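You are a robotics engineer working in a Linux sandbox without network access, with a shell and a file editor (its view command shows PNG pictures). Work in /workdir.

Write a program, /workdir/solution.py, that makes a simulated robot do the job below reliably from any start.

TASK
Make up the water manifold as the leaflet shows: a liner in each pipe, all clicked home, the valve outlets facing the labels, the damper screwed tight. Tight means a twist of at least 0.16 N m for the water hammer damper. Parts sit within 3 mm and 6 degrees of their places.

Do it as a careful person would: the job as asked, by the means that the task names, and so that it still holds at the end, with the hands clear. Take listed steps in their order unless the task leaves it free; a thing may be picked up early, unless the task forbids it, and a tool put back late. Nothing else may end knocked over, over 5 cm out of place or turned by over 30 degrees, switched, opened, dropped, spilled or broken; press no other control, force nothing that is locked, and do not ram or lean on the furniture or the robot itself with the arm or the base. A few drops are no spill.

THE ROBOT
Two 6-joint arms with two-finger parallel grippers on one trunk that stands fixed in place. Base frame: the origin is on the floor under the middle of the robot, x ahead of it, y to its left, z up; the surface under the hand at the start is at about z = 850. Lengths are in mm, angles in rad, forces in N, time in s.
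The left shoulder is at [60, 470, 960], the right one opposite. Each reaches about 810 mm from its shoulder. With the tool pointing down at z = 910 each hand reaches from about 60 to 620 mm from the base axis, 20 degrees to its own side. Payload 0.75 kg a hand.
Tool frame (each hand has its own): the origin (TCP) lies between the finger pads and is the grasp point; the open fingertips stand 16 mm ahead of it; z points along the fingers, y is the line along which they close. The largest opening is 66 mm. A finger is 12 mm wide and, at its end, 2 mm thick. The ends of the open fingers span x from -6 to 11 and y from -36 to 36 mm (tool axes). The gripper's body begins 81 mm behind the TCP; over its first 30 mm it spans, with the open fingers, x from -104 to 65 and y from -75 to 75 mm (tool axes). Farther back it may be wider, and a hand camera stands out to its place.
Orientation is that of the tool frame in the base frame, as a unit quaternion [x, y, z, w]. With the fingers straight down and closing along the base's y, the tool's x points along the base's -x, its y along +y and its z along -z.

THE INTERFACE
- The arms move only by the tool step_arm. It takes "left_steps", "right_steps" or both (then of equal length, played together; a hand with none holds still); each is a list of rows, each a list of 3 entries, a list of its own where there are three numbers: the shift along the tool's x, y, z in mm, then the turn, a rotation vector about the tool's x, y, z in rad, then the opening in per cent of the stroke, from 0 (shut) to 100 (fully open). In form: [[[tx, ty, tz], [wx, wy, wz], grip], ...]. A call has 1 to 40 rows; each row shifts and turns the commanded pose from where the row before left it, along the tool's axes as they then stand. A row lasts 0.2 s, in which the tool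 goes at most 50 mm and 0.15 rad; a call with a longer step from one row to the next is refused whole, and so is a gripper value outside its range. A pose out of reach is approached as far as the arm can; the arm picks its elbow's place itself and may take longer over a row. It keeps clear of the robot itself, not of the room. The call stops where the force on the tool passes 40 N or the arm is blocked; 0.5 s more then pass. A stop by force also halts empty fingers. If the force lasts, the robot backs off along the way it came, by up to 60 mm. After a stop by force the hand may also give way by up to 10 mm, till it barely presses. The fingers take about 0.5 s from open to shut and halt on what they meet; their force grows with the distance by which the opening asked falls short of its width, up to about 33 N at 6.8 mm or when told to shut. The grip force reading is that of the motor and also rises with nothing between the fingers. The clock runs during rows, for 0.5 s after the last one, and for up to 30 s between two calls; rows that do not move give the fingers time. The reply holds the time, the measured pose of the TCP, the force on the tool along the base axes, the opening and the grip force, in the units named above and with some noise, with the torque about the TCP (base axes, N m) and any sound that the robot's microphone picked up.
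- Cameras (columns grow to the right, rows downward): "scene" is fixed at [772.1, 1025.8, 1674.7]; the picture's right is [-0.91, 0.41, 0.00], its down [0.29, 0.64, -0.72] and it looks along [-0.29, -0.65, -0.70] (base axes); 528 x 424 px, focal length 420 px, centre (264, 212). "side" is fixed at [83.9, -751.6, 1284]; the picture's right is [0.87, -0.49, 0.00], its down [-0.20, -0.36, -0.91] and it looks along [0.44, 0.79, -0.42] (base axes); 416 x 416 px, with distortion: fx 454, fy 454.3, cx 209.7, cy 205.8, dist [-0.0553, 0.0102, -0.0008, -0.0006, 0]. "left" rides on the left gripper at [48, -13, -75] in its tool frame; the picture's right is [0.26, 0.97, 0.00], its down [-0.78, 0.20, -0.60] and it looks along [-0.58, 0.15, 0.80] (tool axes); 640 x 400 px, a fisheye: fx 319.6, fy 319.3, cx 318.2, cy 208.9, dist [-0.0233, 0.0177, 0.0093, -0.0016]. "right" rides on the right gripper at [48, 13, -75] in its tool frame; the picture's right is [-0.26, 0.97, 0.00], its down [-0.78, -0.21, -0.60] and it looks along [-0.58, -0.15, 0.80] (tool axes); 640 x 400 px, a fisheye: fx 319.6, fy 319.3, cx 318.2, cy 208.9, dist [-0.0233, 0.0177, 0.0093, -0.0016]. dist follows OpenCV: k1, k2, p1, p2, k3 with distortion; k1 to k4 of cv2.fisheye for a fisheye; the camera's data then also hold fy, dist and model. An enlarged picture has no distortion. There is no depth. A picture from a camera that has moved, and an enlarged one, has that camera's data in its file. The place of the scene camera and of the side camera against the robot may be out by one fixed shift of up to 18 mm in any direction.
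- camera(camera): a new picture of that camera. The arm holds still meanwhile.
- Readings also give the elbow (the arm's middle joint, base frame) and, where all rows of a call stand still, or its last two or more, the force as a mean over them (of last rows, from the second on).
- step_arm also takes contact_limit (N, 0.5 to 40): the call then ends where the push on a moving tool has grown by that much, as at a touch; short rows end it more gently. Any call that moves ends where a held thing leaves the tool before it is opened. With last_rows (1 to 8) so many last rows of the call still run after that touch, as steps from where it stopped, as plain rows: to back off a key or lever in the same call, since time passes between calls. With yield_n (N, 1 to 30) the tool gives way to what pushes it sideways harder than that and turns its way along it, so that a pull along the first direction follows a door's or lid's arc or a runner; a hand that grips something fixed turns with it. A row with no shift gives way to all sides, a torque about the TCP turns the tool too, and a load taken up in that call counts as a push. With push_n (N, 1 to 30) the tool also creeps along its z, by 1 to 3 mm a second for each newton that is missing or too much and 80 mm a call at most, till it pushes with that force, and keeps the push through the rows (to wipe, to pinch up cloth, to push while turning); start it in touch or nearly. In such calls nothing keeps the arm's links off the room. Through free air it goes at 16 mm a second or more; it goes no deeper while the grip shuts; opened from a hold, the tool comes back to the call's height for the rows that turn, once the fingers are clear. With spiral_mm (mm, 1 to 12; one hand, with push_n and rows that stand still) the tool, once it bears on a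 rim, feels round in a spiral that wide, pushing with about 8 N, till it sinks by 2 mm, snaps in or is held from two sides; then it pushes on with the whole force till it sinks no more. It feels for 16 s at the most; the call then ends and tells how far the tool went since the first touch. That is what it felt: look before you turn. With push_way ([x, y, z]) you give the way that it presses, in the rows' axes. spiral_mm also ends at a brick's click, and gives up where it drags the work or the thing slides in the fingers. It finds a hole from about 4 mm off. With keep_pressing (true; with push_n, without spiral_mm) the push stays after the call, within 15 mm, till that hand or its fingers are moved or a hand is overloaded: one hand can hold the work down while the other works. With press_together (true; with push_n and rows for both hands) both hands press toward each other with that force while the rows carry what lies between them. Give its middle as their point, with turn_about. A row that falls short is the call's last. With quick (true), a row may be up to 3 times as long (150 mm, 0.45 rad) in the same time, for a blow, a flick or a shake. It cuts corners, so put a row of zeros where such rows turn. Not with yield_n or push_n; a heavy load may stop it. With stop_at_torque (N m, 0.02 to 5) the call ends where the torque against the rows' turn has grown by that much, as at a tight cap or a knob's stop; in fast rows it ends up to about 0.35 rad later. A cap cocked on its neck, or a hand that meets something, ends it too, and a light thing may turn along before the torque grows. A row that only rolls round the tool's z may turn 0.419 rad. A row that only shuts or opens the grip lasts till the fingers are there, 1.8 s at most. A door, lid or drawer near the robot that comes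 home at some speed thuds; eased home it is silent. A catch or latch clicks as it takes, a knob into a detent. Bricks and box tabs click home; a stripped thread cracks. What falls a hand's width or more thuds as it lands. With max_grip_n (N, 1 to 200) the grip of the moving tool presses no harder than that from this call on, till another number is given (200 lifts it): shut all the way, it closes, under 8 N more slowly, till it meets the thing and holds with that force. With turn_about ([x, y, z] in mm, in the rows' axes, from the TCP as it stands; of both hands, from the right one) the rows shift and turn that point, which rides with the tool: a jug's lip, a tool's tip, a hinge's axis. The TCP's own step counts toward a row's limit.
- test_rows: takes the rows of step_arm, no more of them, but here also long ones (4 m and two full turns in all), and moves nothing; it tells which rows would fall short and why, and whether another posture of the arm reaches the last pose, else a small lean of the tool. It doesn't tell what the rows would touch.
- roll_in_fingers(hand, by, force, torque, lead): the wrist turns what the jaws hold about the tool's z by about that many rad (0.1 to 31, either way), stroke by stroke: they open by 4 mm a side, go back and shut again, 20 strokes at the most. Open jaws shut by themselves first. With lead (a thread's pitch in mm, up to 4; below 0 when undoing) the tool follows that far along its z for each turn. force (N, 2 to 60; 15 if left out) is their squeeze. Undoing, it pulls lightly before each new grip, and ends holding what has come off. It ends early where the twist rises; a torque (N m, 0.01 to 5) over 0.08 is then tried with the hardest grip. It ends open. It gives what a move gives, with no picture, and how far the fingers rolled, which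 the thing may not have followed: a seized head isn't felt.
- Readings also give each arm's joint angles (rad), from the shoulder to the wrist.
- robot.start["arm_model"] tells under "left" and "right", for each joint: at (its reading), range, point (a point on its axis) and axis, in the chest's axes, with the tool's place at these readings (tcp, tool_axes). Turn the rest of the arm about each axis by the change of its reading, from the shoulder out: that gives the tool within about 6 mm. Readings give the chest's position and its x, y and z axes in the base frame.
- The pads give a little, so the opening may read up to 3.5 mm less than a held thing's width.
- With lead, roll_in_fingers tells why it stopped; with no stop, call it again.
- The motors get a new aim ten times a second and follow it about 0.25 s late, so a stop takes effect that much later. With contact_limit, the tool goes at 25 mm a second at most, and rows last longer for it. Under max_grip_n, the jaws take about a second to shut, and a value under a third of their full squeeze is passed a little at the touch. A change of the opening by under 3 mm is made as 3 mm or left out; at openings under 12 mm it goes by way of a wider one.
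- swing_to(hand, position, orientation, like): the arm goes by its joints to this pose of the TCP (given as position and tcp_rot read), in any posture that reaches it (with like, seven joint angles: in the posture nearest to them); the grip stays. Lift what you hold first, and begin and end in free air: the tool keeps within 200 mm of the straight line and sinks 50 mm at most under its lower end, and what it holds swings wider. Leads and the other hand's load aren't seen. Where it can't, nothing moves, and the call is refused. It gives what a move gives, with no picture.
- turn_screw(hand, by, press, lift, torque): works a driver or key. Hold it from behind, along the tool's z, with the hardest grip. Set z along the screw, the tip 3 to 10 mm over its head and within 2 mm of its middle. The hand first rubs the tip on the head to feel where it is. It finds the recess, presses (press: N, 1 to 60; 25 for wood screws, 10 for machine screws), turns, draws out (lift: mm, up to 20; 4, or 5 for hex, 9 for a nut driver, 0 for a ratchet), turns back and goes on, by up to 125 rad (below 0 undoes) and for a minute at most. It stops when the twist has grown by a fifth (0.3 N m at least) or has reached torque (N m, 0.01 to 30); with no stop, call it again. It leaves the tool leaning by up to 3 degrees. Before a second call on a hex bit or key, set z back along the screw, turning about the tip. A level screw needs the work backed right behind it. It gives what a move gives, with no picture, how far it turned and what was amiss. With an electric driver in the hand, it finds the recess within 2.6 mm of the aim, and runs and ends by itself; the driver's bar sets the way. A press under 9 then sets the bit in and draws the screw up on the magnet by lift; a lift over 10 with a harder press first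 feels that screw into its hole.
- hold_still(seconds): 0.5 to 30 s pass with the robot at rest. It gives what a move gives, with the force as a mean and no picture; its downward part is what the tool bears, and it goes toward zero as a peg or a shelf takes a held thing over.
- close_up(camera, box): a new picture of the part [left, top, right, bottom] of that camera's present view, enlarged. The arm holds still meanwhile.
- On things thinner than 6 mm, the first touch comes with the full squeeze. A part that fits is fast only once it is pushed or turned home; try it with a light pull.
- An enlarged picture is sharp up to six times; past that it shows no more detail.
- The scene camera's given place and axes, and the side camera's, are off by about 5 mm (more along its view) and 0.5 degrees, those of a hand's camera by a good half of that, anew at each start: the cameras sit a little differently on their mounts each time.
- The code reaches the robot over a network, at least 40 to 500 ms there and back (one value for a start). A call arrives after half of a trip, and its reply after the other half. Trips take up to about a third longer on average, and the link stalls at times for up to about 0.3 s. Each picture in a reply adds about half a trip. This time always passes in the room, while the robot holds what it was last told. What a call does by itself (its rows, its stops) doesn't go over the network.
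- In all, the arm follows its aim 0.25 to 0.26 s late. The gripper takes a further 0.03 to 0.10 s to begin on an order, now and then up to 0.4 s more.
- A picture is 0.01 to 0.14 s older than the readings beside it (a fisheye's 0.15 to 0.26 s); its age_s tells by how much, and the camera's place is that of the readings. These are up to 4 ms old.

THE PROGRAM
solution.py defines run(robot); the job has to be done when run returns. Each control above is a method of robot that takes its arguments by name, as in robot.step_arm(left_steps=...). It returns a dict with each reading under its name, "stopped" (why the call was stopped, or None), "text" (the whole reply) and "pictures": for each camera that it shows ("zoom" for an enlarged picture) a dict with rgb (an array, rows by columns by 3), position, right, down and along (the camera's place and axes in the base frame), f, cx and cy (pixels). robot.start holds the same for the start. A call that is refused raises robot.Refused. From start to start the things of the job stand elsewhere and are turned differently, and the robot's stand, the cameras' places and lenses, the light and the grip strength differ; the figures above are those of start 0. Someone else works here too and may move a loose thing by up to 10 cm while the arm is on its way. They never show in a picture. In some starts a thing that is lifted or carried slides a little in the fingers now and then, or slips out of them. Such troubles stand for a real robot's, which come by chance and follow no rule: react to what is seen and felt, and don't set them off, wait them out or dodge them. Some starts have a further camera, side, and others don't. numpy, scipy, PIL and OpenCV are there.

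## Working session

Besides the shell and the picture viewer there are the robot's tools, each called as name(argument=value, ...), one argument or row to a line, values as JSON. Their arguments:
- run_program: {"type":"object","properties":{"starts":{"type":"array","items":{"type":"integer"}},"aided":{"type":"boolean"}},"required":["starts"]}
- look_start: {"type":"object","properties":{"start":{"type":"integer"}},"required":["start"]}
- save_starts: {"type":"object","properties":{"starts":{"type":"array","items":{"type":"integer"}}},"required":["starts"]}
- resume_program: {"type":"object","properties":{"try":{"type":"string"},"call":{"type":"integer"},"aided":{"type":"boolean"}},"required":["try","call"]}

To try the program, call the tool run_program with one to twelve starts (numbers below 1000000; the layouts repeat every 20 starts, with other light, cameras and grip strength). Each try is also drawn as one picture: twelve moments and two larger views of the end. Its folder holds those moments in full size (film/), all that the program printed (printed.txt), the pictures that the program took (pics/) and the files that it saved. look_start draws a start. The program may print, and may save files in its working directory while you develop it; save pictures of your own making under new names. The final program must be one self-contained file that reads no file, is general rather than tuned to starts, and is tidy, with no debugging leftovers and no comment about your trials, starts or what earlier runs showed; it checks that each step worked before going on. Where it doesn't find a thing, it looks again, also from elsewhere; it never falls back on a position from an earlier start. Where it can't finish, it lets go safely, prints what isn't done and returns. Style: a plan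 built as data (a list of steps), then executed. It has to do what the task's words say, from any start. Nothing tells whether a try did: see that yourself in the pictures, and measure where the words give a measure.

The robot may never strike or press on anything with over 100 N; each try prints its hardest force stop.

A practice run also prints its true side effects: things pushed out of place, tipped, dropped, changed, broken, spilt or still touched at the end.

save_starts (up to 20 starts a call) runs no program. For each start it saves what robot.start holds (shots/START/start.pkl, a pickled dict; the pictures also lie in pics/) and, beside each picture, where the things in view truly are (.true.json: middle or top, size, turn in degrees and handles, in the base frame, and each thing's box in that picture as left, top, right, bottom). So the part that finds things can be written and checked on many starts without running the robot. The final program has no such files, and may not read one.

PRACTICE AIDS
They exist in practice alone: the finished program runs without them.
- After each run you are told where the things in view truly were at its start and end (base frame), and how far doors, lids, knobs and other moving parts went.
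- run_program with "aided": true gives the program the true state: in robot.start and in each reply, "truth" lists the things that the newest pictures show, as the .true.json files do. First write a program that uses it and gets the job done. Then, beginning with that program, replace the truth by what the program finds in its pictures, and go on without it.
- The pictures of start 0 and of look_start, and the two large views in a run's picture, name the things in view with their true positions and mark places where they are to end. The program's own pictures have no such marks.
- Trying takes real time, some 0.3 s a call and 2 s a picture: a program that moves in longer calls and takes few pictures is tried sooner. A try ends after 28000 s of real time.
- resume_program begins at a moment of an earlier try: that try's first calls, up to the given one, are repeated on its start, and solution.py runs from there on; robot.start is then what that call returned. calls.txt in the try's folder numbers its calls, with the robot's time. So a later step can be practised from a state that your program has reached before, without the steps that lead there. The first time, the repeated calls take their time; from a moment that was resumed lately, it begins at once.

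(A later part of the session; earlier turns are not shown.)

```bash
cd /workdir && cat src/i_survey.py src/j_handling.py
```

```text
# ---------------------------------------------------------------- getting to know the bench

def spot_manifold(shop):
    """Look from above till the manifold is found: the picture and the fit."""
    spots = [] if shop.manifold is None else [shop.manifold[:2, 3] + (0, 40)]
    for spot in spots + [(340, 180), (340, 60), (340, 300), (460, 180), (340, -120)]:
        spot = vec(*spot, BENCH)
        shop.face(shop.left, spot, 360)
        view = shop.left.picture(circle(spot, 170))
        if shop.left.wood is None:
            shop.left.wood = wood_tone([view])
        fit = find_manifold(view)
        note("spot", view, fit)
        if fit.support > 0.5 and fit.count > 250:
            return view, fit
    raise Trouble("the manifold was not found")


def on_bench(pose, level):
    return frame(turn(Z * heading(pose[:3, 0])), np.r_[pose[:2, 3], level])


def calibrate(shop):
    """Find the manifold, and from it how both arms' readings err."""
    view, fit = spot_manifold(shop)
    calibration = Calibration(shop.arms, on_bench(fit.pose, BENCH))
    calibration.add(view, fit)
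    for arm, count in ((shop.right, 7), (shop.left, 9)):
        shop.make_room(arm)
        sight_manifold(shop, arm, calibration, count)
    shop.manifold, shop.level = calibration.manifold, calibration.manifold[2, 3]


def sight_manifold(shop, arm, calibration, count):
    """Look at the manifold from postures that differ as much as they can."""
    choices = []
    for along, distance in itertools.product((-50, 50), (250, 330) if arm is shop.left else (260, 340, 420)):
        target = carry(calibration.manifold, (-20, along, 45))
        choices += [(joints, along) for joints in shop.viewpoints(
            arm, target, distance, (-15, 5, 25, 45), (0, -50, 50, -100, 100), (0, -25, 25))]
    if not choices:
        raise Trouble(f"the {arm.side} hand cannot come near the manifold")
    weights, chosen = vec(2, 1.5, 1.5, 1, 1.5, 0.7), [min(choices, key=lambda c: norm(c[0] - arm.joints))]
    while len(chosen) < count:
        chosen.append(max(choices, key=lambda c: min(norm((c[0] - other[0]) * weights) for other in chosen)))
    seen = 0
    while chosen:
        joints, along = chosen.pop(int(np.argmin([np.abs(c[0] - arm.joints).max() for c in chosen])))
        shop.travel(arm, joints)
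        corners = carry(calibration.manifold, [(x, along + y, z) for x, z in ((-55, 18), (12, 75)) for y in (-95, 95)])
        view = arm.picture(corners, 5 if seen else 25)
        reach, slack = (40, 4) if seen == 0 else (20, 3) if seen < 3 else (10, 2)
        fit = fit_edges([view], MANIFOLD, calibration.manifold, spread(slack * 0.6, reach * 0.6), reach, slack)
        note("sight", view, fit)
        if fit.support > 0.6 and fit.count > 150:
            calibration.add(view, fit)
            seen += 1
    if seen < 4:
        raise Trouble(f"the {arm.side} camera did not see the manifold well enough")


def scan(shop, spot, distance=380, radius=125, **options):
    """A picture of the bench around the spot, or None where no camera can be brought to see it."""
    arm = shop.arm_for(spot)
    arm.aim_opening(STROKE)
    try:
        shop.face(arm, spot, distance, **options)
    except Trouble:
        return None
    view = arm.picture(circle(spot, radius))
    view.screens = shop.screens()
    note("tile", view, spot)
    return view


def bench_rows(shop):
    return np.arange(shop.manifold[1, 3] + 330, -500, -120)


def survey(shop, wanted):
    """Look the bench over for the leaflet's stand, the wanted parts (kind: count) and what else is in the way."""
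    tiles, wide_views = [], []
    for arm in shop.arms:
        rows, views = [y for y in bench_rows(shop) if shop.arm_for((0, y)) is arm], []
        for column, x in enumerate((280, 400, 520)):
            for y in rows[::(-1) ** column]:
                views.append(scan(shop, vec(x, y, shop.level + 8)))
                if column < 2 and y > shop.manifold[1, 3] + 150:
                    wide_views.append(arm.picture())
        views = [view for view in views if view is not None]
        arm.wood = wood_tone(views)
        tiles += views
    corners = np.mgrid[190:420:6, 200:480:6, 0:1].reshape(3, -1).T + (0, shop.manifold[1, 3], shop.level)
    leaflet = find_leaflet(wide_views, corners)
    note("leaflet", leaflet, leaflet.pose[:3, 3], wide_views[0])
    if leaflet.support > 0.45:
        shop.leaflet = on_bench(leaflet.pose, shop.level)
    for view in tiles:
        view.screens = shop.screens()
    shop.things, singles = agreed([s for view in tiles for s in sight_parts(view, wanted, shop.level)], [])
    for kind, count in wanted.items():
        for sighting in sorted((s for s in singles if s.kind == kind), key=lambda s: -s.quality)[:count + 3]:
            qualities = sorted([thing.quality for thing in shop.loose(kind)] + [0.0] * count)
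            if sighting.quality > qualities[-count] + 0.12:
                confirm(shop, sighting)
        for thing in sorted(shop.loose(kind), key=lambda thing: -thing.quality)[count:]:
            shop.things.remove(thing)
    note("things", *[f"{t.kind} {t.quality:.2f} {t.middle.round()} {angle(t.pose[:3, 2], Z) / DEG:.0f};" for t in shop.things])
    map_clutter(shop, tiles)


def map_clutter(shop, tiles):
    """Replace the guess of what else stands on the bench by what the pictures show."""
    clutter = low_relief(tiles, shop.level)
    clutter.heights[shop.relief().grown(7).heights > shop.level + 1] = shop.level
    last = shop.manifold[1, 3] + (400 if shop.leaflet is not None else 290)
    clutter.add_slab(np.array([(-100, -570), (650, -570), (650, last), (-100, last)]), shop.level + 120, outside=True)
    if shop.leaflet is None:
        clutter.add_slab(np.array([(190, last), (900, last), (900, 900), (190, 900)]), shop.level + 270)
    shop.clutter = clutter


def confirm(shop, sighting):
    """Look at something that resembles a part from other sides, and note it if it is one."""
    if not FRONT_EDGE < sighting.middle[0] < 660 or any(sighting.belongs_to(thing) for thing in shop.things):
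        return False
    sightings, sights = [sighting], [unit(sighting.middle - sighting.view.eye)]

    def dislike(sight):
        return angle(sight, -Z) + sum(3 * max(0, 20 * DEG - angle(sight, other)) for other in sights)

    for _ in range(2):
        view = scan(shop, sighting.middle, 300, 45 + sighting.shape.length / 2, dislike=dislike, asides=(0, -18, 18))
        if view is None:
            return False
        sights.append(unit(sighting.middle - view.eye))
        sightings += sight_parts(view, [sighting.kind], shop.level)
        things, _ = agreed(sightings, shop.things)
        note("confirm", sighting.kind, sighting.middle, [s.quality for s in sightings], [t.middle for t in things])
        shop.things += things[:1]
        if things:
            return True
    return False


def search(shop, kind):
    """Look for a part of that kind, outward from where one was last seen."""
    centre = np.r_[shop.last_seen.get(kind, shop.manifold[:3, 3])[:2], shop.level + 8]
    centre[0] = max(centre[0], FRONT_EDGE + 60)
    grid = [vec(x, y, centre[2]) for x in (260, 380, 500, 600) for y in bench_rows(shop)]
    tried = []
    for spot in [centre] + sorted(grid, key=lambda spot: norm(spot - centre)):
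        view = scan(shop, spot)
        sightings = [] if view is None else sight_parts(view, [kind], shop.level)
        sightings = [s for s in sightings if s.quality > 0.34 and not any(s.belongs_to(thing) for thing in shop.things)]
        for sighting in sorted(sightings, key=lambda s: -s.quality)[:2]:
            if all(norm(sighting.middle - middle) > 15 or sighting.quality > quality + 0.1 for middle, quality in tried):
                tried.append((sighting.middle, sighting.quality))
                if confirm(shop, sighting):
                    return
    raise Lost(f"no {kind} was found")


# ---------------------------------------------------------------- picking up, handing over, setting down

PINCH = vec(1.5, 0, 8)      # the spot between the pads that holds a part, tool axes
SPARE = 16.0                # the jaws open this much wider than the part


@dataclass(frozen=True)
class Part:
    """Where on its axis a part may be pinched (best first) from its top, side or foot, and how it is fitted."""
    width: float
    depth: float            # how far it goes into or onto what is under it
    top: tuple
    side: tuple
    foot: tuple = ()


PARTS = {
    "damper": Part(32.0, 13.0, top=(62,), side=(36,)),
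    "long pipe": Part(15.0, 22.0, top=(113,), side=(60, 35, 85)),
    "short pipe": Part(15.0, 22.0, top=(69,), side=(35, 15, 50)),
    "pipe stub": Part(15.0, 22.0, top=(45,), side=(16, 8, 24, 42, 50), foot=(8,)),
    "liner": Part(14.0, 25.0, top=(26, 29), side=(5, 1), foot=(2,)),
    "valve": Part(25.0, 22.2, top=(33, 37), side=(11, 7)),
    "stop end": Part(25.0, 22.2, top=(20, 24), side=(6, 2, 14), foot=(4,)),
    **{f"{colour} wheel": Part(32.5, 11.4, top=(15, 20), side=(9,), foot=(11,)) for colour in ("blue", "green", "yellow")},
}
# The work that is left after a hand has taken a part in some way: a part is fitted by the left hand, from its top.
DETOURS = {("left", "top"): 0, ("right", "side"): 3, ("right", "foot"): 4, ("right", "top"): 4.5,
           ("left", "side"): 7.5, ("left", "foot"): 8.5}


def style_of(pitch):
    """How a part is held whose axis makes that angle with the way back along the fingers."""
    return "top" if pitch < 45 * DEG else "foot" if pitch > 135 * DEG else "side"


def pitch_in_hand(thing):
    return angle(thing.seat[:3, 2], -Z)


def stands(pose):
    return abs(pose[2, 2]) > 0.95


def level_frame(thing):
    """A frame at the thing's middle with the base's axes, in the thing's frame."""
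    return frame(thing.pose[:3, :3].T, thing.shape.middle)


@dataclass
class Hold:
    """A way to take a resting part. The jaws close along a level line."""
    thing: Thing
    arm: Arm
    yaw: float
    lean: float
    height: float = 0.0

    @property
    def rotation(self):
        pose = self.thing.pose
        bearing = heading(pose[:3, 2]) if not stands(pose) else heading(pose[:3, 0]) if self.thing.kind == "valve" else 0
        return turn(Z * (bearing + self.yaw)) @ turn(Y * self.lean) @ DOWN

    @property
    def pitch(self):
        return angle(self.thing.pose[:3, 2], -self.rotation[:, 2])

    def tool(self, floor):
        tool = frame(self.rotation, carry(self.thing.pose, Z * self.height) - self.rotation @ PINCH)
        return shifted(tool, Z * max(0, floor - carry(tool, FINGER_POINTS[:6])[:, 2].min()))


def rated_holds(shop, thing):
    """(cost, hold, joint angles for a look from above) for each way in which a hand can take the thing."""
    part, crowding, floor = PARTS[thing.kind], shop.crowding(but=[thing]), thing.points[:, 2].min()
    body = hand_points(part.width + SPARE)
    yaws = range(0, 360, 15 if stands(thing.pose) and thing.kind != "valve" else 180)
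    for arm, yaw, lean in itertools.product(shop.arms, yaws, (0, 8, -8, 16, -16, 25, -25)):
        hold = Hold(thing, arm, yaw * DEG, lean * DEG)
        style = style_of(hold.pitch)
        for rank, height in enumerate(getattr(part, style)):
            hold = Hold(thing, arm, hold.yaw, hold.lean, height)
            tool = hold.tool(floor)
            joints = arm.reach(tool)
            above = None if joints is None else next(
                (q for q in (arm.reach(shifted(tool, Z * rise)) for rise in (80, 55)) if q is not None), None)
            if above is None or abs(above[5] - joints[5]) > 1:
                break
            cost = DETOURS[arm.side, style] + 0.4 * rank + 0.045 * abs(lean) + 0.3 * min(hold.pitch, abs(hold.pitch - math.pi / 2))
            if style == "side" and tool[:3, 0] @ thing.pose[:3, 2] < 0 or style == "top" and thing.kind == "valve" and yaw == 0:
                cost += 0.7     # the camera would be on the far side from the top or the outlet
            cost += arm.strain(joints) + 0.03 * np.abs(above - arm.joints).max() + thing.failures * 2
            yield cost + crowding(arm.points_at(joints, body)), hold, above


def mark_darkness(view, pose, height):
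    """How heavy the line round a pipe at that height looks."""
    toward = heading(carry(inverse(pose), view.eye)) + vec(-0.5, 0, 0.5)
    points = 7.5 * np.c_[np.cos(toward), np.sin(toward), 0 * toward][:, None] + np.linspace(-4, 4, 41)[:, None] * Z + height * Z
    light = view.read(view.project(carry(pose, points)))[..., 0].mean(0)
    return np.maximum(np.median(light) - light, 0).sum()


def end_for_end(thing):
    about = frame(turn((X if stands(thing.pose) else Z) * math.pi))
    return frame(None, thing.middle) @ about @ frame(None, -thing.middle) @ thing.pose


def close_view(shop, arm, thing, border):
    view = arm.picture(carry(thing.pose, showing(thing.kind, thing.pose).skin[0][::9]), border)
    view.screens = shop.screens(but=[thing])
    return view


def resting_prior(thing, shift):
    return spread((1, 1, 8) if stands(thing.pose) else (4, 4, 6), (shift, shift, 2.5), level_frame(thing))


def inspect(shop, arm, thing):
    """Measure a resting part from close by, and make sure of which end is which; the picture."""
    view, shape, prior = close_view(shop, arm, thing, 14), showing(thing.kind, thing.pose), resting_prior(thing, 6)
    fit = fit_part([view], shape, thing.pose, prior, 10)
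    if thing.kind in ("liner", "stop end"):
        other = Thing(thing.kind, end_for_end(thing))
        other_fit = fit_part([view], shape, other.pose, resting_prior(other, 6), 10)
        note("flip", view, other_fit, thing.kind)
        fit = other_fit if other_fit.support > fit.support + 0.08 else fit
    note("inspect", view, fit, thing.kind, tw(inverse(thing.pose) @ fit.pose))
    if fit.support < 0.42:
        shop.lose(thing)
        raise Trouble(f"the {thing.kind} is not where it was seen")
    thing.pose = fit.pose
    if "pipe" in thing.kind and not stands(thing.pose):
        note("marks", mark_darkness(view, thing.pose, shape.length - MARK), mark_darkness(view, thing.pose, MARK))
        if mark_darkness(view, thing.pose, shape.length - MARK) > 1.2 * mark_darkness(view, thing.pose, MARK):
            thing.pose = end_for_end(thing)
    return view


def pick(shop, kind):
    """Take a loose part of that kind, with the hand and in the way that suit best."""
    if not shop.loose(kind):
        search(shop, kind)
    for _ in range(3):
        rated = [entry for thing in shop.loose(kind) for entry in rated_holds(shop, thing)]
        if not rated:
            shop.lose(shop.loose(kind)[0])
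            raise Trouble(f"no hand reaches the {kind}")
        cost, hold, above = min(rated, key=lambda entry: entry[0])
        arm, thing, before = hold.arm, hold.thing, hold.thing.pose
        note("hold", kind, thing.middle, arm.side, style_of(hold.pitch), hold.yaw / DEG, hold.lean / DEG, hold.height, cost)
        shop.make_room(arm)
        arm.aim_opening(PARTS[kind].width + SPARE)
        shop.travel(arm, above)
        first = inspect(shop, arm, thing)
        if angle(before[:3, 2], thing.pose[:3, 2]) < 15 * DEG and norm(before[:3, 3] - thing.pose[:3, 3]) < 9:
            break
    else:
        raise Trouble(f"the {kind} does not look the same twice")
    thing.failures += 1
    near = shifted(hold.tool(thing.points[:, 2].min()), Z * 24)
    arm.glide(shifted(near, Z * (arm.pose[2, 3] - near[2, 3] - 10).clip(0)))
    arm.glide(near)
    arm.settle(near)
    second = close_view(shop, arm, thing, 6)
    fit = fit_edges([second, first], showing(kind, thing.pose), thing.pose, resting_prior(thing, 3), 3)
    note("second", second, fit, kind, tw(inverse(thing.pose) @ fit.pose))
    if fit.support < 0.35:
        raise Trouble(f"the {kind} has moved")
    thing.pose = fit.pose
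    goal = hold.tool(thing.points[:, 2].min())
    arm.glide(goal, 12)
    arm.settle(goal)
    take(arm, thing)
    arm.rise(50 if stands(thing.pose) else 35, 15)
    measure_seat(arm)
    thing.failures = 0


def take(arm, thing):
    """Shut the jaws on the thing, or open them again if they meet something else."""
    width = PARTS[thing.kind].width
    arm.set_opening(0)
    note("take", thing.kind, arm.opening, arm.read("grasp_force"), arm.read("contact_force"))
    if not width - 7.5 < arm.opening < width + 3:
        arm.set_opening(width + SPARE)
        raise Trouble(f"the jaws did not get the {thing.kind}")
    arm.held, arm.held_width = thing, arm.opening
    thing.holder, thing.seat = arm, inverse(arm.pose) @ thing.pose


def let_go(arm):
    thing, arm.held = arm.held, None
    thing.pose, thing.holder = arm.pose @ thing.seat, None
    arm.set_opening(arm.opening + SPARE)


def measure_seat(arm):
    """See how the held part sits in the fingers now."""
    thing = arm.held
    if not arm.still_holds():
        raise Trouble(f"the {thing.kind} has slipped out")
    thing.pose = arm.pose @ thing.seat
    view = arm.picture(thing.points[::9], 9)
    prior = spread(3.5, (3, 1.5, 3.5), inverse(thing.seat) @ frame(None, PINCH))
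    fit = fit_part([view], thing.shape.aloft(), thing.pose, prior, 4)
    for drop in (4, 8, 13):
        other = fit_part([view], thing.shape.aloft(), shifted(thing.pose, -Z * drop), prior, 4)
        fit = other if other.support > fit.support + 0.05 else fit
    note("seat", view, fit, thing.kind, tw(thing.seat), (inverse(arm.pose) @ fit.pose)[:3, 3] - thing.seat[:3, 3], (inverse(arm.pose) @ fit.pose)[:3, 2])
    if fit.support < 0.38:
        thing.failures += 1
        raise Trouble(f"the {thing.kind} does not sit as expected in the fingers")
    thing.pose, thing.seat = fit.pose, inverse(arm.pose) @ fit.pose


def coaxial(rotation, pose, height):
    """The tool pose nearest in turn to the given one that pinches a part from its top at that height."""
    rotation = turn_onto(-rotation[:, 2], pose[:3, 2]) @ rotation
    return frame(rotation, carry(pose, Z * height) - rotation @ PINCH)


def plan_meeting(shop, thing):
    """Where the right hand offers the part, and how the left takes it: (part's pose, left tool's turn, height)."""
    part, giver, taker, offered = PARTS[thing.kind], shop.right, shop.left, inverse(thing.seat)
    giving, taking = hand_points(shop.right.opening + SPARE), hand_points(part.width + SPARE)
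    fingers = cKDTree(carry(offered, np.vstack([giving, hand_points(giver.opening)])))
    spins = (0, math.pi) if thing.kind == "valve" else heading(offered[:3, 1]) + np.arange(4) * math.pi / 2
    grasps = []
    for (rank, height), spin in itertools.product(enumerate(part.top), spins):
        grasp = coaxial(turn(Z * spin) @ DOWN, np.eye(4), height)
        gap = fingers.query(carry(grasp, np.vstack([taking, hand_points(part.width - 2)])))[0].min()
        if gap > 3.5:
            grasps.append((0.4 * rank + 0.5 * max(0, 9 - gap) + 0.5 * (thing.kind == "valve" and spin == 0), grasp, height))
    airspace, options = shop.airspace().grown(24), []
    for spot, bearing, slope, roll in itertools.product(((330, -70, 1010), (330, -70, 1060), (290, -30, 1110)),
                                                        (70, 90, 110, 130), (0, 30, 60), range(0, 360, 30)):
        pose = frame(turn(Z * bearing * DEG) @ turn(Y * (90 - slope) * DEG) @ turn(Z * roll * DEG), spot)
        ends = [giver.reach(pose @ offered), giver.reach(pose @ offered @ frame(None, -Z * 70))]
        if not all(q is not None and airspace.gap(giver.points_at(q, giving)) > 24 for q in ends) or norm(ends[0] - ends[1]) > 1:
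            continue
        for cost, grasp, height in grasps:
            both = [taker.reach(pose @ frame(None, Z * back) @ grasp) for back in (0, 70)]
            if all(q is not None and airspace.gap(taker.points_at(q, taking)) > 10 for q in both) and norm(both[0] - both[1]) < 1:
                cost += giver.strain(ends[0]) + taker.strain(both[0]) + spot[2] / 200 - slope / 100
                options.append((cost, pose, (pose @ grasp)[:3, :3], height, (spot, bearing, slope, roll)))
    if not options:
        return None
    note("meeting", len(grasps), len(options), *min(options, key=lambda option: option[0])[::4])
    return min(options, key=lambda option: option[0])[1:4]


def hand_over(shop, meeting):
    """The left hand takes by its top the part that the right hand holds."""
    giver, taker, thing = shop.right, shop.left, shop.right.held
    pose, rotation, height = meeting
    shop.make_room(giver)
    shop.travel(giver, giver.reach(pose @ inverse(thing.seat)))
    measure_seat(giver)
    airspace = shop.airspace()
    airspace.add_points(np.vstack([thing.points, carry(giver.pose, hand_points(giver.opening))]))
    taker.aim_opening(PARTS[thing.kind].width + SPARE)
    shop.travel(taker, taker.reach(coaxial(rotation, thing.pose, height + 70)), airspace)
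    thing.failures += 1
    try:
        views = []
        for back, reach in ((26, 12), (0, 3)):
            views.insert(0, taker.picture(thing.points[::9], reach + 3))
            fit = fit_edges(views, thing.shape.aloft(), thing.pose, spread(2.5, reach / 2, level_frame(thing)), reach)
            note("taker", views[0], fit, thing.kind, tw(inverse(thing.pose) @ fit.pose))
            if fit.support < 0.35 or not giver.still_holds():
                raise Trouble(f"the left hand does not see the {thing.kind} in the right")
            thing.pose = fit.pose
            taker.glide(coaxial(rotation, thing.pose, height + back), 15)
            taker.settle(coaxial(rotation, thing.pose, height + back))
        take(taker, thing)
    except Trouble:
        taker.glide(coaxial(rotation, thing.pose, height + 70))
        shop.park(taker)
        raise
    giver.held, thing.failures = None, 0
    giver.set_opening(giver.opening + SPARE)
    giver.glide(giver.pose @ frame(None, -Z * 70))
    shop.park(giver)
    measure_seat(taker)


def holding(thing, axis, yaw):
    """The turn of the tool that gives the held part's axis that slope, with the fingers as far down as can be."""
    now = DOWN @ thing.seat[:3, 2]
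    wanted = Z * axis if axis else unit(now * (1, 1, 0))
    return turn(Z * yaw) @ turn_onto(now, wanted) @ DOWN


def resting_tool(shop, thing, rotation, spot):
    """The tool pose with that turn in which the held part, or else a fingertip, touches the bench at the spot."""
    points = np.vstack([carry(thing.seat, thing.shape.skin[0]), FINGER_POINTS]) @ rotation.T
    middle = rotation @ carry(thing.seat, thing.shape.middle)
    return frame(rotation, np.r_[spot - middle[:2], shop.level - points[:, 2].min()])


def free_spots(shop):
    """(cost, spot) for the few best places on the bench that both hands reach."""
    taken = shop.relief().merged(shop.clutter)
    free = (taken.heights < shop.level + 3).astype(np.uint8)
    free[:taken.cells(vec(FRONT_EDGE, 0))[0]] = 0
    room, spots = cv2.distanceTransform(free, cv2.DIST_L2, 3) * Relief.CELL, []
    for spot in itertools.product(range(246, 400, 12), range(-132, 110, 12)):
        postures = [arm.reach(frame(DOWN, (*spot, shop.level + rise))) for arm in shop.arms for rise in (20, 90)]
        if all(joints is not None for joints in postures):
            strain = max(max(0, 0.8 - joints[2]) for joints in postures)
            spots.append((60 / (1 + min(room[taken.cells(vec(*spot))], 70)) + strain, vec(*spot)))
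    return sorted(spots, key=lambda entry: entry[0])[:8]


def set_down(shop, arm):
    """Put the held part where both hands reach it: upright if it is held by an end, else lying."""
    thing = arm.held
    axis = {"top": 1, "side": 0, "foot": -1}[style_of(pitch_in_hand(thing))]
    crowding, body, options = shop.crowding(), hand_points(arm.opening + SPARE), []
    for (cost, spot), yaw in itertools.product(free_spots(shop), np.arange(0, 360, 20) * DEG):
        tool = resting_tool(shop, thing, holding(thing, axis, yaw), spot)
        joints = arm.reach(tool)
        if joints is not None and arm.reach(shifted(tool, Z * 50)) is not None:
            front = (tool @ thing.seat)[:3, 0 if axis else 2]
            cost += angle(front, -X) * (thing.kind == "valve" or not axis) + arm.strain(joints)
            options.append((cost + crowding(arm.points_at(joints, np.vstack([body, *arm.load_points()]))), yaw, spot))
    if not options:
        raise Lost("there is no free place to put a part down")
    cost, yaw, spot = min(options, key=lambda option: option[0])
    note("set down", thing.kind, arm.side, axis, spot, yaw / DEG, cost)
    shop.make_room(arm)
    shop.travel(arm, arm.reach(shifted(resting_tool(shop, thing, holding(thing, axis, yaw), spot), Z * 30)))
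    if not thing.failures:
        measure_seat(arm)
    lower(arm, resting_tool(shop, thing, holding(thing, axis, yaw), spot), PINCH, 9, 3)
    arm.relax(PINCH)
    let_go(arm)
    thing.pose, thing.failures = shifted(thing.pose, Z * (shop.level - thing.points[:, 2].min())), 0
    arm.rise(45)


def lower(arm, goal, tip, depth, tolerance):
    """Come down on the goal and feel on past it; whether the tip (tool axes) went that much deeper unhindered."""
    level = carry(goal, tip)
    arm.glide(shifted(goal, Z * 9), 15)
    friction, waits = arm.push, 0
    for _ in range(30):
        off = carry(arm.pose, tip) - level
        note("lower", off, arm.read("contact_force"), arm.miss(goal)[:3] / DEG)
        if off[2] < -depth:
            return True
        if off[2] > 4:
            friction = max(friction, min(arm.push, 14))
        if arm.push > max(friction, 3) + 6.5:
            return False
        waiting = -0.5 < off[2] < 3.5 and norm(off[:2]) > tolerance and waits < 6
        waits += waiting
        row = arm.miss(shifted(goal, Z * off[2])) * (0.8 if off[2] > -1 else 0.3)
        if arm.play([row + np.r_[0, 0, 0, arm.pose[2, :3] * (0 if waiting else -2.2)]])["stopped"]:
            raise Trouble(f"the {arm.side} hand was stopped")
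    return False


def bring(shop, kind):
    """Get a part of that kind into the left hand, held by its top."""
    for _ in range(8):
        arm = next((arm for arm in shop.arms if arm.held is not None), None)
        if arm is None:
            pick(shop, kind)
            continue
        thing, pitch = arm.held, pitch_in_hand(arm.held)
        if thing.failures < 2:
            if arm is shop.left and pitch < (10 if kind == "damper" else 30) * DEG:
                return thing
            meeting = plan_meeting(shop, thing) if arm is shop.right and style_of(pitch) != "top" else None
            if meeting is not None:
                hand_over(shop, meeting)
                continue
        set_down(shop, arm)
    raise Trouble(f"the {kind} could not be taken by its top")
```

```bash
cd /workdir && cat src/k_fitting.py src/z_plan.py dev/lib.py dev/show.py dev/t_damp.py dev/t_meet.py
```

```text
# ---------------------------------------------------------------- fitting parts

FINGERTIPS = vec(1.7, 0, FINGERTIP)
TIGHT = 0.28        # N m beyond the friction; at least 0.16 is asked


def mouth_height(stack):
    return stack[-1].place[2, 3] + stack[-1].shape.length if stack else PORT_TOP


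def place_for(shop, step):
    """Where the step's part belongs, in the manifold's frame; its x axis points to the labels."""
    height = mouth_height(shop.stacks[step.port]) - PARTS[step.part].depth
    return frame(turn(Z * math.pi), (0, PORTS[step.port] * PORT_PITCH, height))


def target_of(shop, port):
    """The shape and pose of what the next part on that port goes into or onto."""
    stack = shop.stacks[port]
    if not stack:
        return MANIFOLD.boss if port == "damper" else MANIFOLD.collet, shop.manifold @ frame(None, Y * PORTS[port] * PORT_PITCH)
    if stack[-1].kind == "liner":
        return LINED[stack[0].kind].above(stack[0].shape.length - 12), stack[0].pose
    return stack[-1].shape.aloft().above(stack[-1].shape.length - (30 if stack[-1].kind == "valve" else 12)), stack[-1].pose


def upright_tool(shop, thing, yaw, foot):
    """The tool pose that holds the part upright with its foot there; a valve's outlet faces the labels."""
    if thing.kind == "valve":
        yaw = heading(-shop.manifold[:3, 0]) - heading(holding(thing, 1, 0) @ thing.seat[:3, 0])
    rotation = holding(thing, 1, yaw)
    return frame(rotation, foot - rotation @ thing.seat[:3, 3])


def hover(tool, thing):
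    """A place above the tool's from which the camera sees the target past the held part."""
    return shifted(tool, Z * 25 - unit(tool[:3, 0] * (1, 1, 0)) * (30 if thing.kind == "valve" else 10 + thing.shape.radius))


def best_yaw(shop, step, thing, mouth):
    arm, depth, options = shop.left, PARTS[thing.kind].depth, []
    crowding, body = shop.crowding(but=shop.stacks[step.port]), hand_points(arm.opening + SPARE)
    for yaw in np.arange(0, 360, 360 if thing.kind == "valve" else 15) * DEG:
        tool = upright_tool(shop, thing, yaw, mouth)
        postures = [arm.reach(pose) for pose in (shifted(tool, -Z * depth), hover(tool, thing), shifted(tool, Z * 50))]
        if all(joints is not None and abs(joints[5] - postures[0][5]) < 1 for joints in postures if postures[0] is not None) and postures[0] is not None:
            cost = sum(crowding(arm.points_at(joints, body)) for joints in postures[:2]) + arm.strain(postures[0])
            cost += -0.3 * postures[0][5] if thing.kind == "damper" else 0.1 * abs(wrap(yaw))
            options.append((cost + 0.6 * sum(abs(wrap(yaw - tried)) < 40 * DEG for tried in thing.tried), yaw))
    if not options:
        thing.failures = 2
        raise Trouble(f"the {thing.kind} cannot be brought to its place as it is held")
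    note("yaw", min(options)[1] / DEG, min(options)[0])
    return min(options)[1]


def start_in(shop, step, thing):
    """Bring the held part's foot into or onto its place; the tool pose with the foot at the mouth."""
    arm, stack = shop.left, shop.stacks[step.port]
    mouth = carry(shop.manifold, (0, PORTS[step.port] * PORT_PITCH, mouth_height(stack)))
    yaw = best_yaw(shop, step, thing, mouth)
    shop.make_room(arm)
    shop.travel(arm, arm.reach(hover(upright_tool(shop, thing, yaw, mouth), thing)))
    measure_seat(arm)
    shape, pose = target_of(shop, step.port)
    view = arm.picture(circle(mouth, 20 if step.action is not drop_in else 14), 4)
    view.screens = [(thing.shape, thing.pose), *shop.stack_screens(but=stack)]
    at_mouth = frame(None, carry(inverse(pose), mouth))
    fit = fit_edges([view], shape, pose, spread((0.4, 0.4, 3), (3, 3, 0.8), at_mouth), 6)
    note("target", view, fit, shape, tw(inverse(pose @ at_mouth) @ fit.pose @ at_mouth))
    if fit.support < 0.4:
        shop.move_manifold(on_bench(spot_manifold(shop)[1].pose, shop.level))
        raise Trouble(f"the place for the {thing.kind} was not where it had been")
    goal = upright_tool(shop, thing, yaw, (fit.pose @ at_mouth)[:3, 3])
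    thing.tried.append(yaw)
    if not lower(arm, goal, thing.seat[:3, 3], 3.8, 0.6):
        thing.failures += 1
        arm.rise(25, 10)
        raise Trouble(f"the {thing.kind} met the rim")
    return goal


def leave_in_place(shop, step, thing):
    arm = shop.left
    arm.relax(thing.seat[:3, 3])
    let_go(arm)
    thing.place = place_for(shop, step)
    thing.pose = shop.manifold @ thing.place
    shop.stacks[step.port].append(thing)
    arm.rise(40)


def press(arm, goal, tip, most):
    """Push the tip (tool axes) straight down from the goal, harder by steps; whether something snapped."""
    snaps = arm.snaps
    for _ in range(16):
        if arm.snaps > snaps or arm.push > most - 2:
            break
        point = carry(arm.pose, tip)
        row = 0.3 * arm.miss(shifted(goal, Z * (point - carry(goal, tip))[2])) + arm.give(point, -Z * min(5, most - arm.push))
        reply = arm.play([row])
        note("press", carry(arm.pose, tip) - carry(goal, tip), arm.read("contact_force"), arm.snaps - snaps)
        if reply["stopped"]:
            break
    return arm.snaps > snaps


def press_on(shop, step, thing):
    """Fit a push-fit part and press it till it snaps."""
    arm, snaps = shop.left, shop.left.snaps
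    goal = start_in(shop, step, thing)
    arm.follow(arm.line_to(shifted(goal, -Z * (PARTS[thing.kind].depth - 4))), 8)
    thing.snapped = arm.snaps > snaps or press(arm, goal, thing.seat[:3, 3], 34)
    leave_in_place(shop, step, thing)


def drop_in(shop, step, thing):
    """Put a liner into its pipe as far as the fingers can follow; it slides home by itself."""
    arm = shop.left
    goal = start_in(shop, step, thing)
    room = (goal[:3, :3] @ (FINGERTIPS - thing.seat[:3, 3]))[2] - 4
    arm.follow(arm.line_to(shifted(goal, -Z * max(room, 6))), 8)
    leave_in_place(shop, step, thing)


def roll(arm, axis, by, **options):
    """Turn the tool clockwise about the upright line through the axis point."""
    count = math.ceil(abs(by) / 0.3)
    return arm.play([np.r_[0, 0, by / count, 0, 0, 0]] * count + [STILL], **options)


def screw_in(shop, step, thing):
    """Start the damper in its port and screw it tight, stroke by stroke."""
    arm = shop.left
    mouth = carry(start_in(shop, step, thing), thing.seat[:3, 3])
    twists, turned = [], 0.0
    for _ in range(10):
        arm.play([arm.give(mouth, -Z * max(0, 9 - arm.push))])
        stopped = False
        while arm.joints[5] > -1.6 and not stopped:
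            before = arm.joints[5]
            stopped = roll(arm, mouth, 1.0, stop_at_torque=0.15)["stopped"]
            turned += before - arm.joints[5]
            twists.append(arm.read("torque")[2])
            note("roll", turned, arm.pose[:3, 3] - mouth, arm.read("contact_force"), arm.read("torque"), bool(stopped))
        if stopped and tighten(arm, mouth, float(np.median(twists))):
            thing.snapped = True
            break
        arm.relax(np.zeros(3))
        arm.set_opening(PARTS["damper"].width + 10)
        roll(arm, mouth, arm.joints[5] - 2.7)
        arm.settle(frame(turn_onto(arm.pose[:3, 2], -Z) @ arm.pose[:3, :3], mouth + Z * 58), 0.7, 4)
        arm.set_opening(0)
    leave_in_place(shop, step, thing)


def tighten(arm, axis, friction):
    """Turn on in small steps; whether the twist reached TIGHT."""
    firm = 0
    while firm < 2 and arm.joints[5] > -2.85:
        before = arm.joints[5]
        roll(arm, axis, 0.045)
        firm += arm.read("torque")[2] > friction + TIGHT
        note("tighten", before - arm.joints[5], arm.read("torque")[2], friction)
    return firm == 2


def push_home(shop, thing):
    """Press a part that stands proud down with the fingertips."""
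    arm = shop.left
    top = carry(thing.pose, Z * (49.9 if thing.kind == "valve" else thing.shape.length))
    opening = 10 if thing.kind == "valve" else 0
    crowding, body, options = shop.crowding(but=[thing]), hand_points(opening), []
    for yaw in np.arange(0, 360, 30) * DEG:
        goal = frame(turn(Z * yaw) @ DOWN, top - turn(Z * yaw) @ DOWN @ FINGERTIPS)
        joints = arm.reach(shifted(goal, Z * 30))
        if joints is not None:
            options.append((crowding(carry(shifted(goal, Z * 8), body)) + arm.strain(joints), goal, joints))
    _, goal, joints = min(options, key=lambda option: option[0])
    arm.aim_opening(opening)
    shop.travel(arm, joints)
    lower(arm, goal, FINGERTIPS, 1, 0.8)
    thing.snapped = press(arm, goal, FINGERTIPS, 38) or thing.snapped
    arm.relax(FINGERTIPS)
    arm.rise(35)


def measure_fitted(shop, port, thing):
    """Look at a fitted part from aside: its fit, and its twist from where it belongs."""
    arm, along = shop.left, PORTS[port] * PORT_PITCH
    top = thing.place[2, 3] + thing.shape.length
    wanted = shop.manifold[:3, :3] @ unit(vec(0.55, -0.2, -0.8))
    arm.aim_opening(STROKE)
    shop.face(arm, carry(shop.manifold, (-10, along, 0.7 * top)), 150 + 0.6 * top, lambda sight: 2 * angle(sight, wanted), (0, -20, 20))
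    middle = float(np.clip(along, -60, 60))
    view = arm.picture(carry(shop.manifold, [(x, middle + y, z) for x, z in ((-55, 18), (12, 75)) for y in (-90, 90)]), 8)
    view.screens = shop.stack_screens()
    base = fit_edges([view], MANIFOLD, shop.manifold, spread((0.5, 0.5, 2), (4, 4, 2)), 8, 2)
    note("base", view, base, tw(inverse(shop.manifold) @ base.pose))
    if base.support < 0.5:
        shop.move_manifold(on_bench(spot_manifold(shop)[1].pose, shop.level))
        raise Trouble("the manifold has moved")
    shop.move_manifold(on_bench(base.pose, shop.level))
    place = base.pose @ thing.place
    shape = thing.shape.aloft().above(PARTS[thing.kind].depth if thing.kind in ("damper", "liner") or "pipe" in thing.kind else -1)
    view = arm.picture(carry(place, shape.skin[0][::9]), 14)
    view.screens = shop.stack_screens(but=shop.stacks[port])
    fits = [fit_part([view], shape, shifted(place, Z * proud), spread((1.2, 1.2, 6), (0.5, 0.5, 3)), 0, 1.5) for proud in (0, 4, 8, 12)]
    fit = max(fits, key=lambda fit: fit.support - 0.004 * (fit.pose[2, 3] - place[2, 3]))
    note("fitted", view, fit, shape, thing.kind, tw(inverse(place) @ fit.pose), [round(f.support, 2) for f in fits], thing.snapped)
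    return fit, to_twist(inverse(place) @ fit.pose)


def check(shop, step, thing):
    """Make sure that the part is home, and press it down once more if it is not."""
    fit, off = measure_fitted(shop, step.port, thing)
    if not thing.snapped and step.action is press_on:
        thing.pose = shifted(thing.pose, Z * off[5])
        push_home(shop, thing)
        thing.pose = shop.manifold @ thing.place
        raise Trouble(f"the {thing.kind} had not snapped home")


# ---------------------------------------------------------------- the plan

@dataclass(frozen=True)
class Step:
    action: object
    part: str
    port: str

    def __str__(self):
        return f"{self.part} on the {self.port} port"


# The leaflet's stages in their order; within a stage, in the order that leaves the hand most room.
PLAN = [
    Step(screw_in, "damper", "damper"),
    Step(press_on, "long pipe", "washer"),
    Step(press_on, "short pipe", "sink"),
    Step(press_on, "short pipe", "dishes"),
    Step(press_on, "pipe stub", "spare"),
    Step(drop_in, "liner", "sink"),
    Step(drop_in, "liner", "washer"),
    Step(drop_in, "liner", "dishes"),
    Step(drop_in, "liner", "spare"),
    Step(press_on, "stop end", "spare"),
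    Step(press_on, "valve", "sink"),
    Step(press_on, "valve", "dishes"),
    Step(press_on, "valve", "washer"),
    Step(press_on, "blue wheel", "sink"),
    Step(press_on, "yellow wheel", "dishes"),
    Step(press_on, "green wheel", "washer"),
]
ATTEMPTS = 8


def take_stock(shop):
    """After a trouble: find out what the hands still hold."""
    for arm in shop.arms:
        if arm.held is not None:
            arm.play([STILL] * 3)
            if not arm.still_holds():
                shop.lose(arm.held)
                arm.set_opening(arm.held_width + SPARE)


def carry_out(shop, step):
    """Do one step and check it, with new attempts after a trouble."""
    stack = shop.stacks[step.port]
    for _ in range(ATTEMPTS):
        try:
            if not stack or stack[-1].kind != step.part:
                step.action(shop, step, bring(shop, step.part))
            return check(shop, step, stack[-1])
        except Trouble as trouble:
            print(f"{step}: {trouble}")
            note("TROUBLE", str(step), str(trouble))
            take_stock(shop)
    raise Lost(f"{ATTEMPTS} attempts failed")


def stand_down(shop):
    """Put down what is held and take the hands away."""
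    for arm in shop.arms:
        try:
            if arm.held is not None:
                set_down(shop, arm)
            shop.park(arm)
        except (Trouble, Lost) as trouble:
            print(f"the {arm.side} hand could not be put away: {trouble}")


def run(robot):
    shop, todo = Workshop(robot), list(PLAN)
    try:
        calibrate(shop)
        survey(shop, Counter(step.part for step in PLAN))
        while todo:
            note("STEP", str(todo[0]), shop.left.readings["clock"], checkpoint(shop, len(PLAN) - len(todo)))
            carry_out(shop, todo[0])
            todo.pop(0)
    except (Trouble, Lost, robot.Refused) as trouble:
        print(f"stopped: {trouble}")
    stand_down(shop)
    print("not done: " + "; ".join(map(str, todo)) if todo else "all steps are done")
"""loads the sources as one module; note() is the development log"""
import glob as _g, pickle as _p, os as _o, time as _t
for _f in sorted(_g.glob('/workdir/src/*.py')):
    exec(compile(open(_f).read(),_f,'exec'),globals())
np.set_printoptions(linewidth=200,suppress=True,precision=2)
_N=[0]
def pack(v):
    d={k:x for k,x in v.__dict__.items() if k not in('blurred','arm','rgb','screens')}
    d['jpg']=cv2.imencode('.jpg',v.rgb[:,:,::-1],[cv2.IMWRITE_JPEG_QUALITY,96])[1];d['side']=v.arm.side if hasattr(v,'arm') else None;d['wood']=getattr(getattr(v,'arm',None),'wood',None)
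    return d
class _A: pass
def unpack(d):
    v=View.__new__(View);v.__dict__.update(d);v.rgb=np.ascontiguousarray(cv2.imdecode(d['jpg'],1)[:,:,::-1]);v.blurred={};v.screens=[];v.arm=_A();v.arm.side=d['side'];v.arm.wood=d['wood'];return v
def note(tag,*items):
    _N[0]+=1;out=[];txt=[]
    for i in items:
        if isinstance(i,View): out.append(pack(i));txt.append('view')
        elif isinstance(i,Shape): out.append(i);txt.append('')
        elif isinstance(i,Fit): out.append(i.__dict__);txt.append(f'fit {i.support:.2f}/{i.count}')
        else: out.append(i);txt.append(str(i) if not isinstance(i,float) else f'{i:.2f}')
    with open('notes.pkl','ab') as f: _p.dump((_N[0],tag,out),f)
    with open('notes.txt','a') as f: print(_N[0],tag,*[t[:300].replace('\n',' ') for t in txt],file=f)
def notes(d,*tags):
    out=[]
    with open(d+'/notes.pkl','rb') as f:
        while True:
            try: n,tag,items=_p.load(f)
            except EOFError: return out
            if not tags or tag in tags:
                out.append((n,tag,[unpack(i) if isinstance(i,dict) and 'jpg' in i else Fit(**i) if isinstance(i,dict) and 'support' in i else i for i in items]))
def tw(M): return to_twist(M)*[57.3,57.3,57.3,1,1,1]
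def overlay(v,shape,pose,im=None,col=(255,0,255)):
    im=np.ascontiguousarray(v.rgb[:,:,::-1]).copy() if im is None else im
    for u in Outline(v,shape,pose).pixels:
        cv2.circle(im,(int(round(u[0]*16)),int(round(u[1]*16))),14,col,-1,cv2.LINE_AA,4)
    return im

_call=Arm.call
CALLS=[0]
def _counted(self,control,**a):
    r=_call(self,control,**a);CALLS[0]+=1
    if control not in('camera','close_up','test_rows'):
        t=r['text'];extra=[l for l in t.split('\n') if not l.startswith(('left_','right_','chest','clock','left joints','right joints','stops so far'))]
        with open('moves.txt','a') as f: print(CALLS[0],self.side,control,{k:v for k,v in a.items() if not k.endswith('steps')},len(a.get(self.side+'_steps',[])),'t',r.get('clock'),self.pose[:3,3],'F',r.get(self.side+'_contact_force'),'op',r.get(self.side+'_opening'),r.get(self.side+'_grasp_force'),'STOP '+str(r['stopped']) if r['stopped'] else '',' | '.join(extra)[:400],file=f)
    return r
Arm.call=_counted
def checkpoint(w,name):
    rb=w.left.robot
    for a in w.arms: a.robot=None
    _p.dump((CALLS[0],w),open(f'cp_{name}.pkl','wb'))
    for a in w.arms: a.robot=rb
    return f'cp {name} call {CALLS[0]}'
def restore(robot,path):
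    CALLS[0],w=_p.load(open(path,'rb'))
    for a in w.arms: a.robot=robot
    if robot is not None: w.left.readings.update({k:v for k,v in robot.start.items() if k not in('pictures',)})
    return w
def resume(robot,d,n,upto=99):
    shop=restore(robot,f'/workdir/runs/{d}/cp_{n}.pkl')
    try:
        for i in range(n,min(upto,len(PLAN))):
            note("STEP",str(PLAN[i]),shop.left.readings["clock"],checkpoint(shop,i));carry_out(shop,PLAN[i])
    except (Trouble,Lost) as t: print('stopped',t)
    stand_down(shop)
"""show.py RUN n n n ... : montage of noted views with their fits"""
import sys;sys.path.insert(0,'/workdir/dev')
from lib import *
from mont import mont
d=sys.argv[1];sel=sys.argv[4:];outs=[]
for n,tag,it in notes(d):
    if (str(n) in sel or tag in sel) and it and isinstance(it[0],View):
        v=it[0];im=v.rgb[:,:,::-1].copy()
        if len(it)>1 and isinstance(it[1],Fit) and it[1].pose is not None:
            k=it[2] if len(it)>2 and isinstance(it[2],str) else None
            sh=it[2] if len(it)>2 and isinstance(it[2],Shape) else SHAPES.get(k) or globals().get('OTHER',{}).get(k) or (MANIFOLD.collet if tag=='port' else MANIFOLD)
            im=overlay(v,sh,it[1].pose,im)
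        cv2.putText(im,f'{n} {tag}'+(f' {it[1].support:.2f}' if len(it)>1 and isinstance(it[1],Fit) else ''),(5,25),0,.9,(0,255,255),2);outs.append(im)
mont(outs,'/workdir/v/m.png',int(sys.argv[2]),float(sys.argv[3]))
import sys,os;sys.path.insert(0,'/workdir/dev')
from det import *
def start_of(fit,t): return fit.pose@inverse(from_twist(t/[57.3,57.3,57.3,1,1,1]))
cases=[(it[0],start_of(it[1],it[3])) for d in ('runs/022_start0','runs/022_start9') for n,t,it in notes(d,'inspect') if it[2]=='damper']
ims=[]
for steel in ((vec(-0.1,-0.3,-0.6),.6),(vec(-0.3,-0.1,-0.2),.3),(vec(-.3,0,0),0.01)):
    MATERIALS['steel']=steel
    for v,p in cases:
        th=Thing('damper',p);out=[];best=None
        for d in (-14,-7,0,7,14):
            q=frame(None,th.middle)@frame(turn(Z*d*DEG))@frame(None,-th.middle)@p
            f=fit_part([v],th.shape,q,resting_prior(Thing('damper',q),6),10);out.append(f'{f.support:.2f}@{heading(f.pose[:3,2])/DEG:.1f}')
            if best is None or f.support>best.support: best=f
        print(steel[1],out,carry(best.pose,th.shape.middle));ims.append(overlay(v,th.shape,best.pose))
mont(ims,'/workdir/v/m.png',3,.6)
import sys,pickle,time,os;sys.path.insert(0,'/workdir/dev');os.chdir('/tmp/w')
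import lib
from lib import *
class R: start=pickle.load(open('/workdir/shots/0/start.pkl','rb'))
shop=Workshop(R);shop.manifold=frame(None,(320,100,850));shop.clutter=Relief(850)
lib.note=lambda tag,*a:print('   ',tag,*a)
for kind,tilt,spin in (('valve',90,86),('valve',90,180),('damper',90,0),('pipe stub',90,0),('liner',86,0),('stop end',90,0),('blue wheel',90,0),('blue wheel',180,0),('liner',180,0),('stop end',180,0),('long pipe',90,0)):
    t=Thing(kind,resting(SHAPES[kind],tilt,spin,30,vec(350,-250,850)))
    for yaw in (0,math.pi) if tilt<180 else (0,):
        P=PARTS[kind];h=Hold(t,shop.right,yaw,0,(P.side if tilt<180 else P.foot)[0]);T=h.tool(850)
        t.seat=inverse(T)@t.pose;shop.right.readings['right_opening']=P.width-2
        t0=time.time();print(kind,tilt,spin,'camera to top' if T[:3,0]@t.pose[:3,2]>0 else 'camera to foot',end='');m=plan_meeting(shop,t)
        if m is None: print('  NONE')
print(time.time()-t0)
t0=time.time();print(free_spots(shop),time.time()-t0)
t=Thing('liner',frame(None,(410,156,850)));t0=time.time();r=list(rated_holds(shop,t));print(len(r),time.time()-t0)
```

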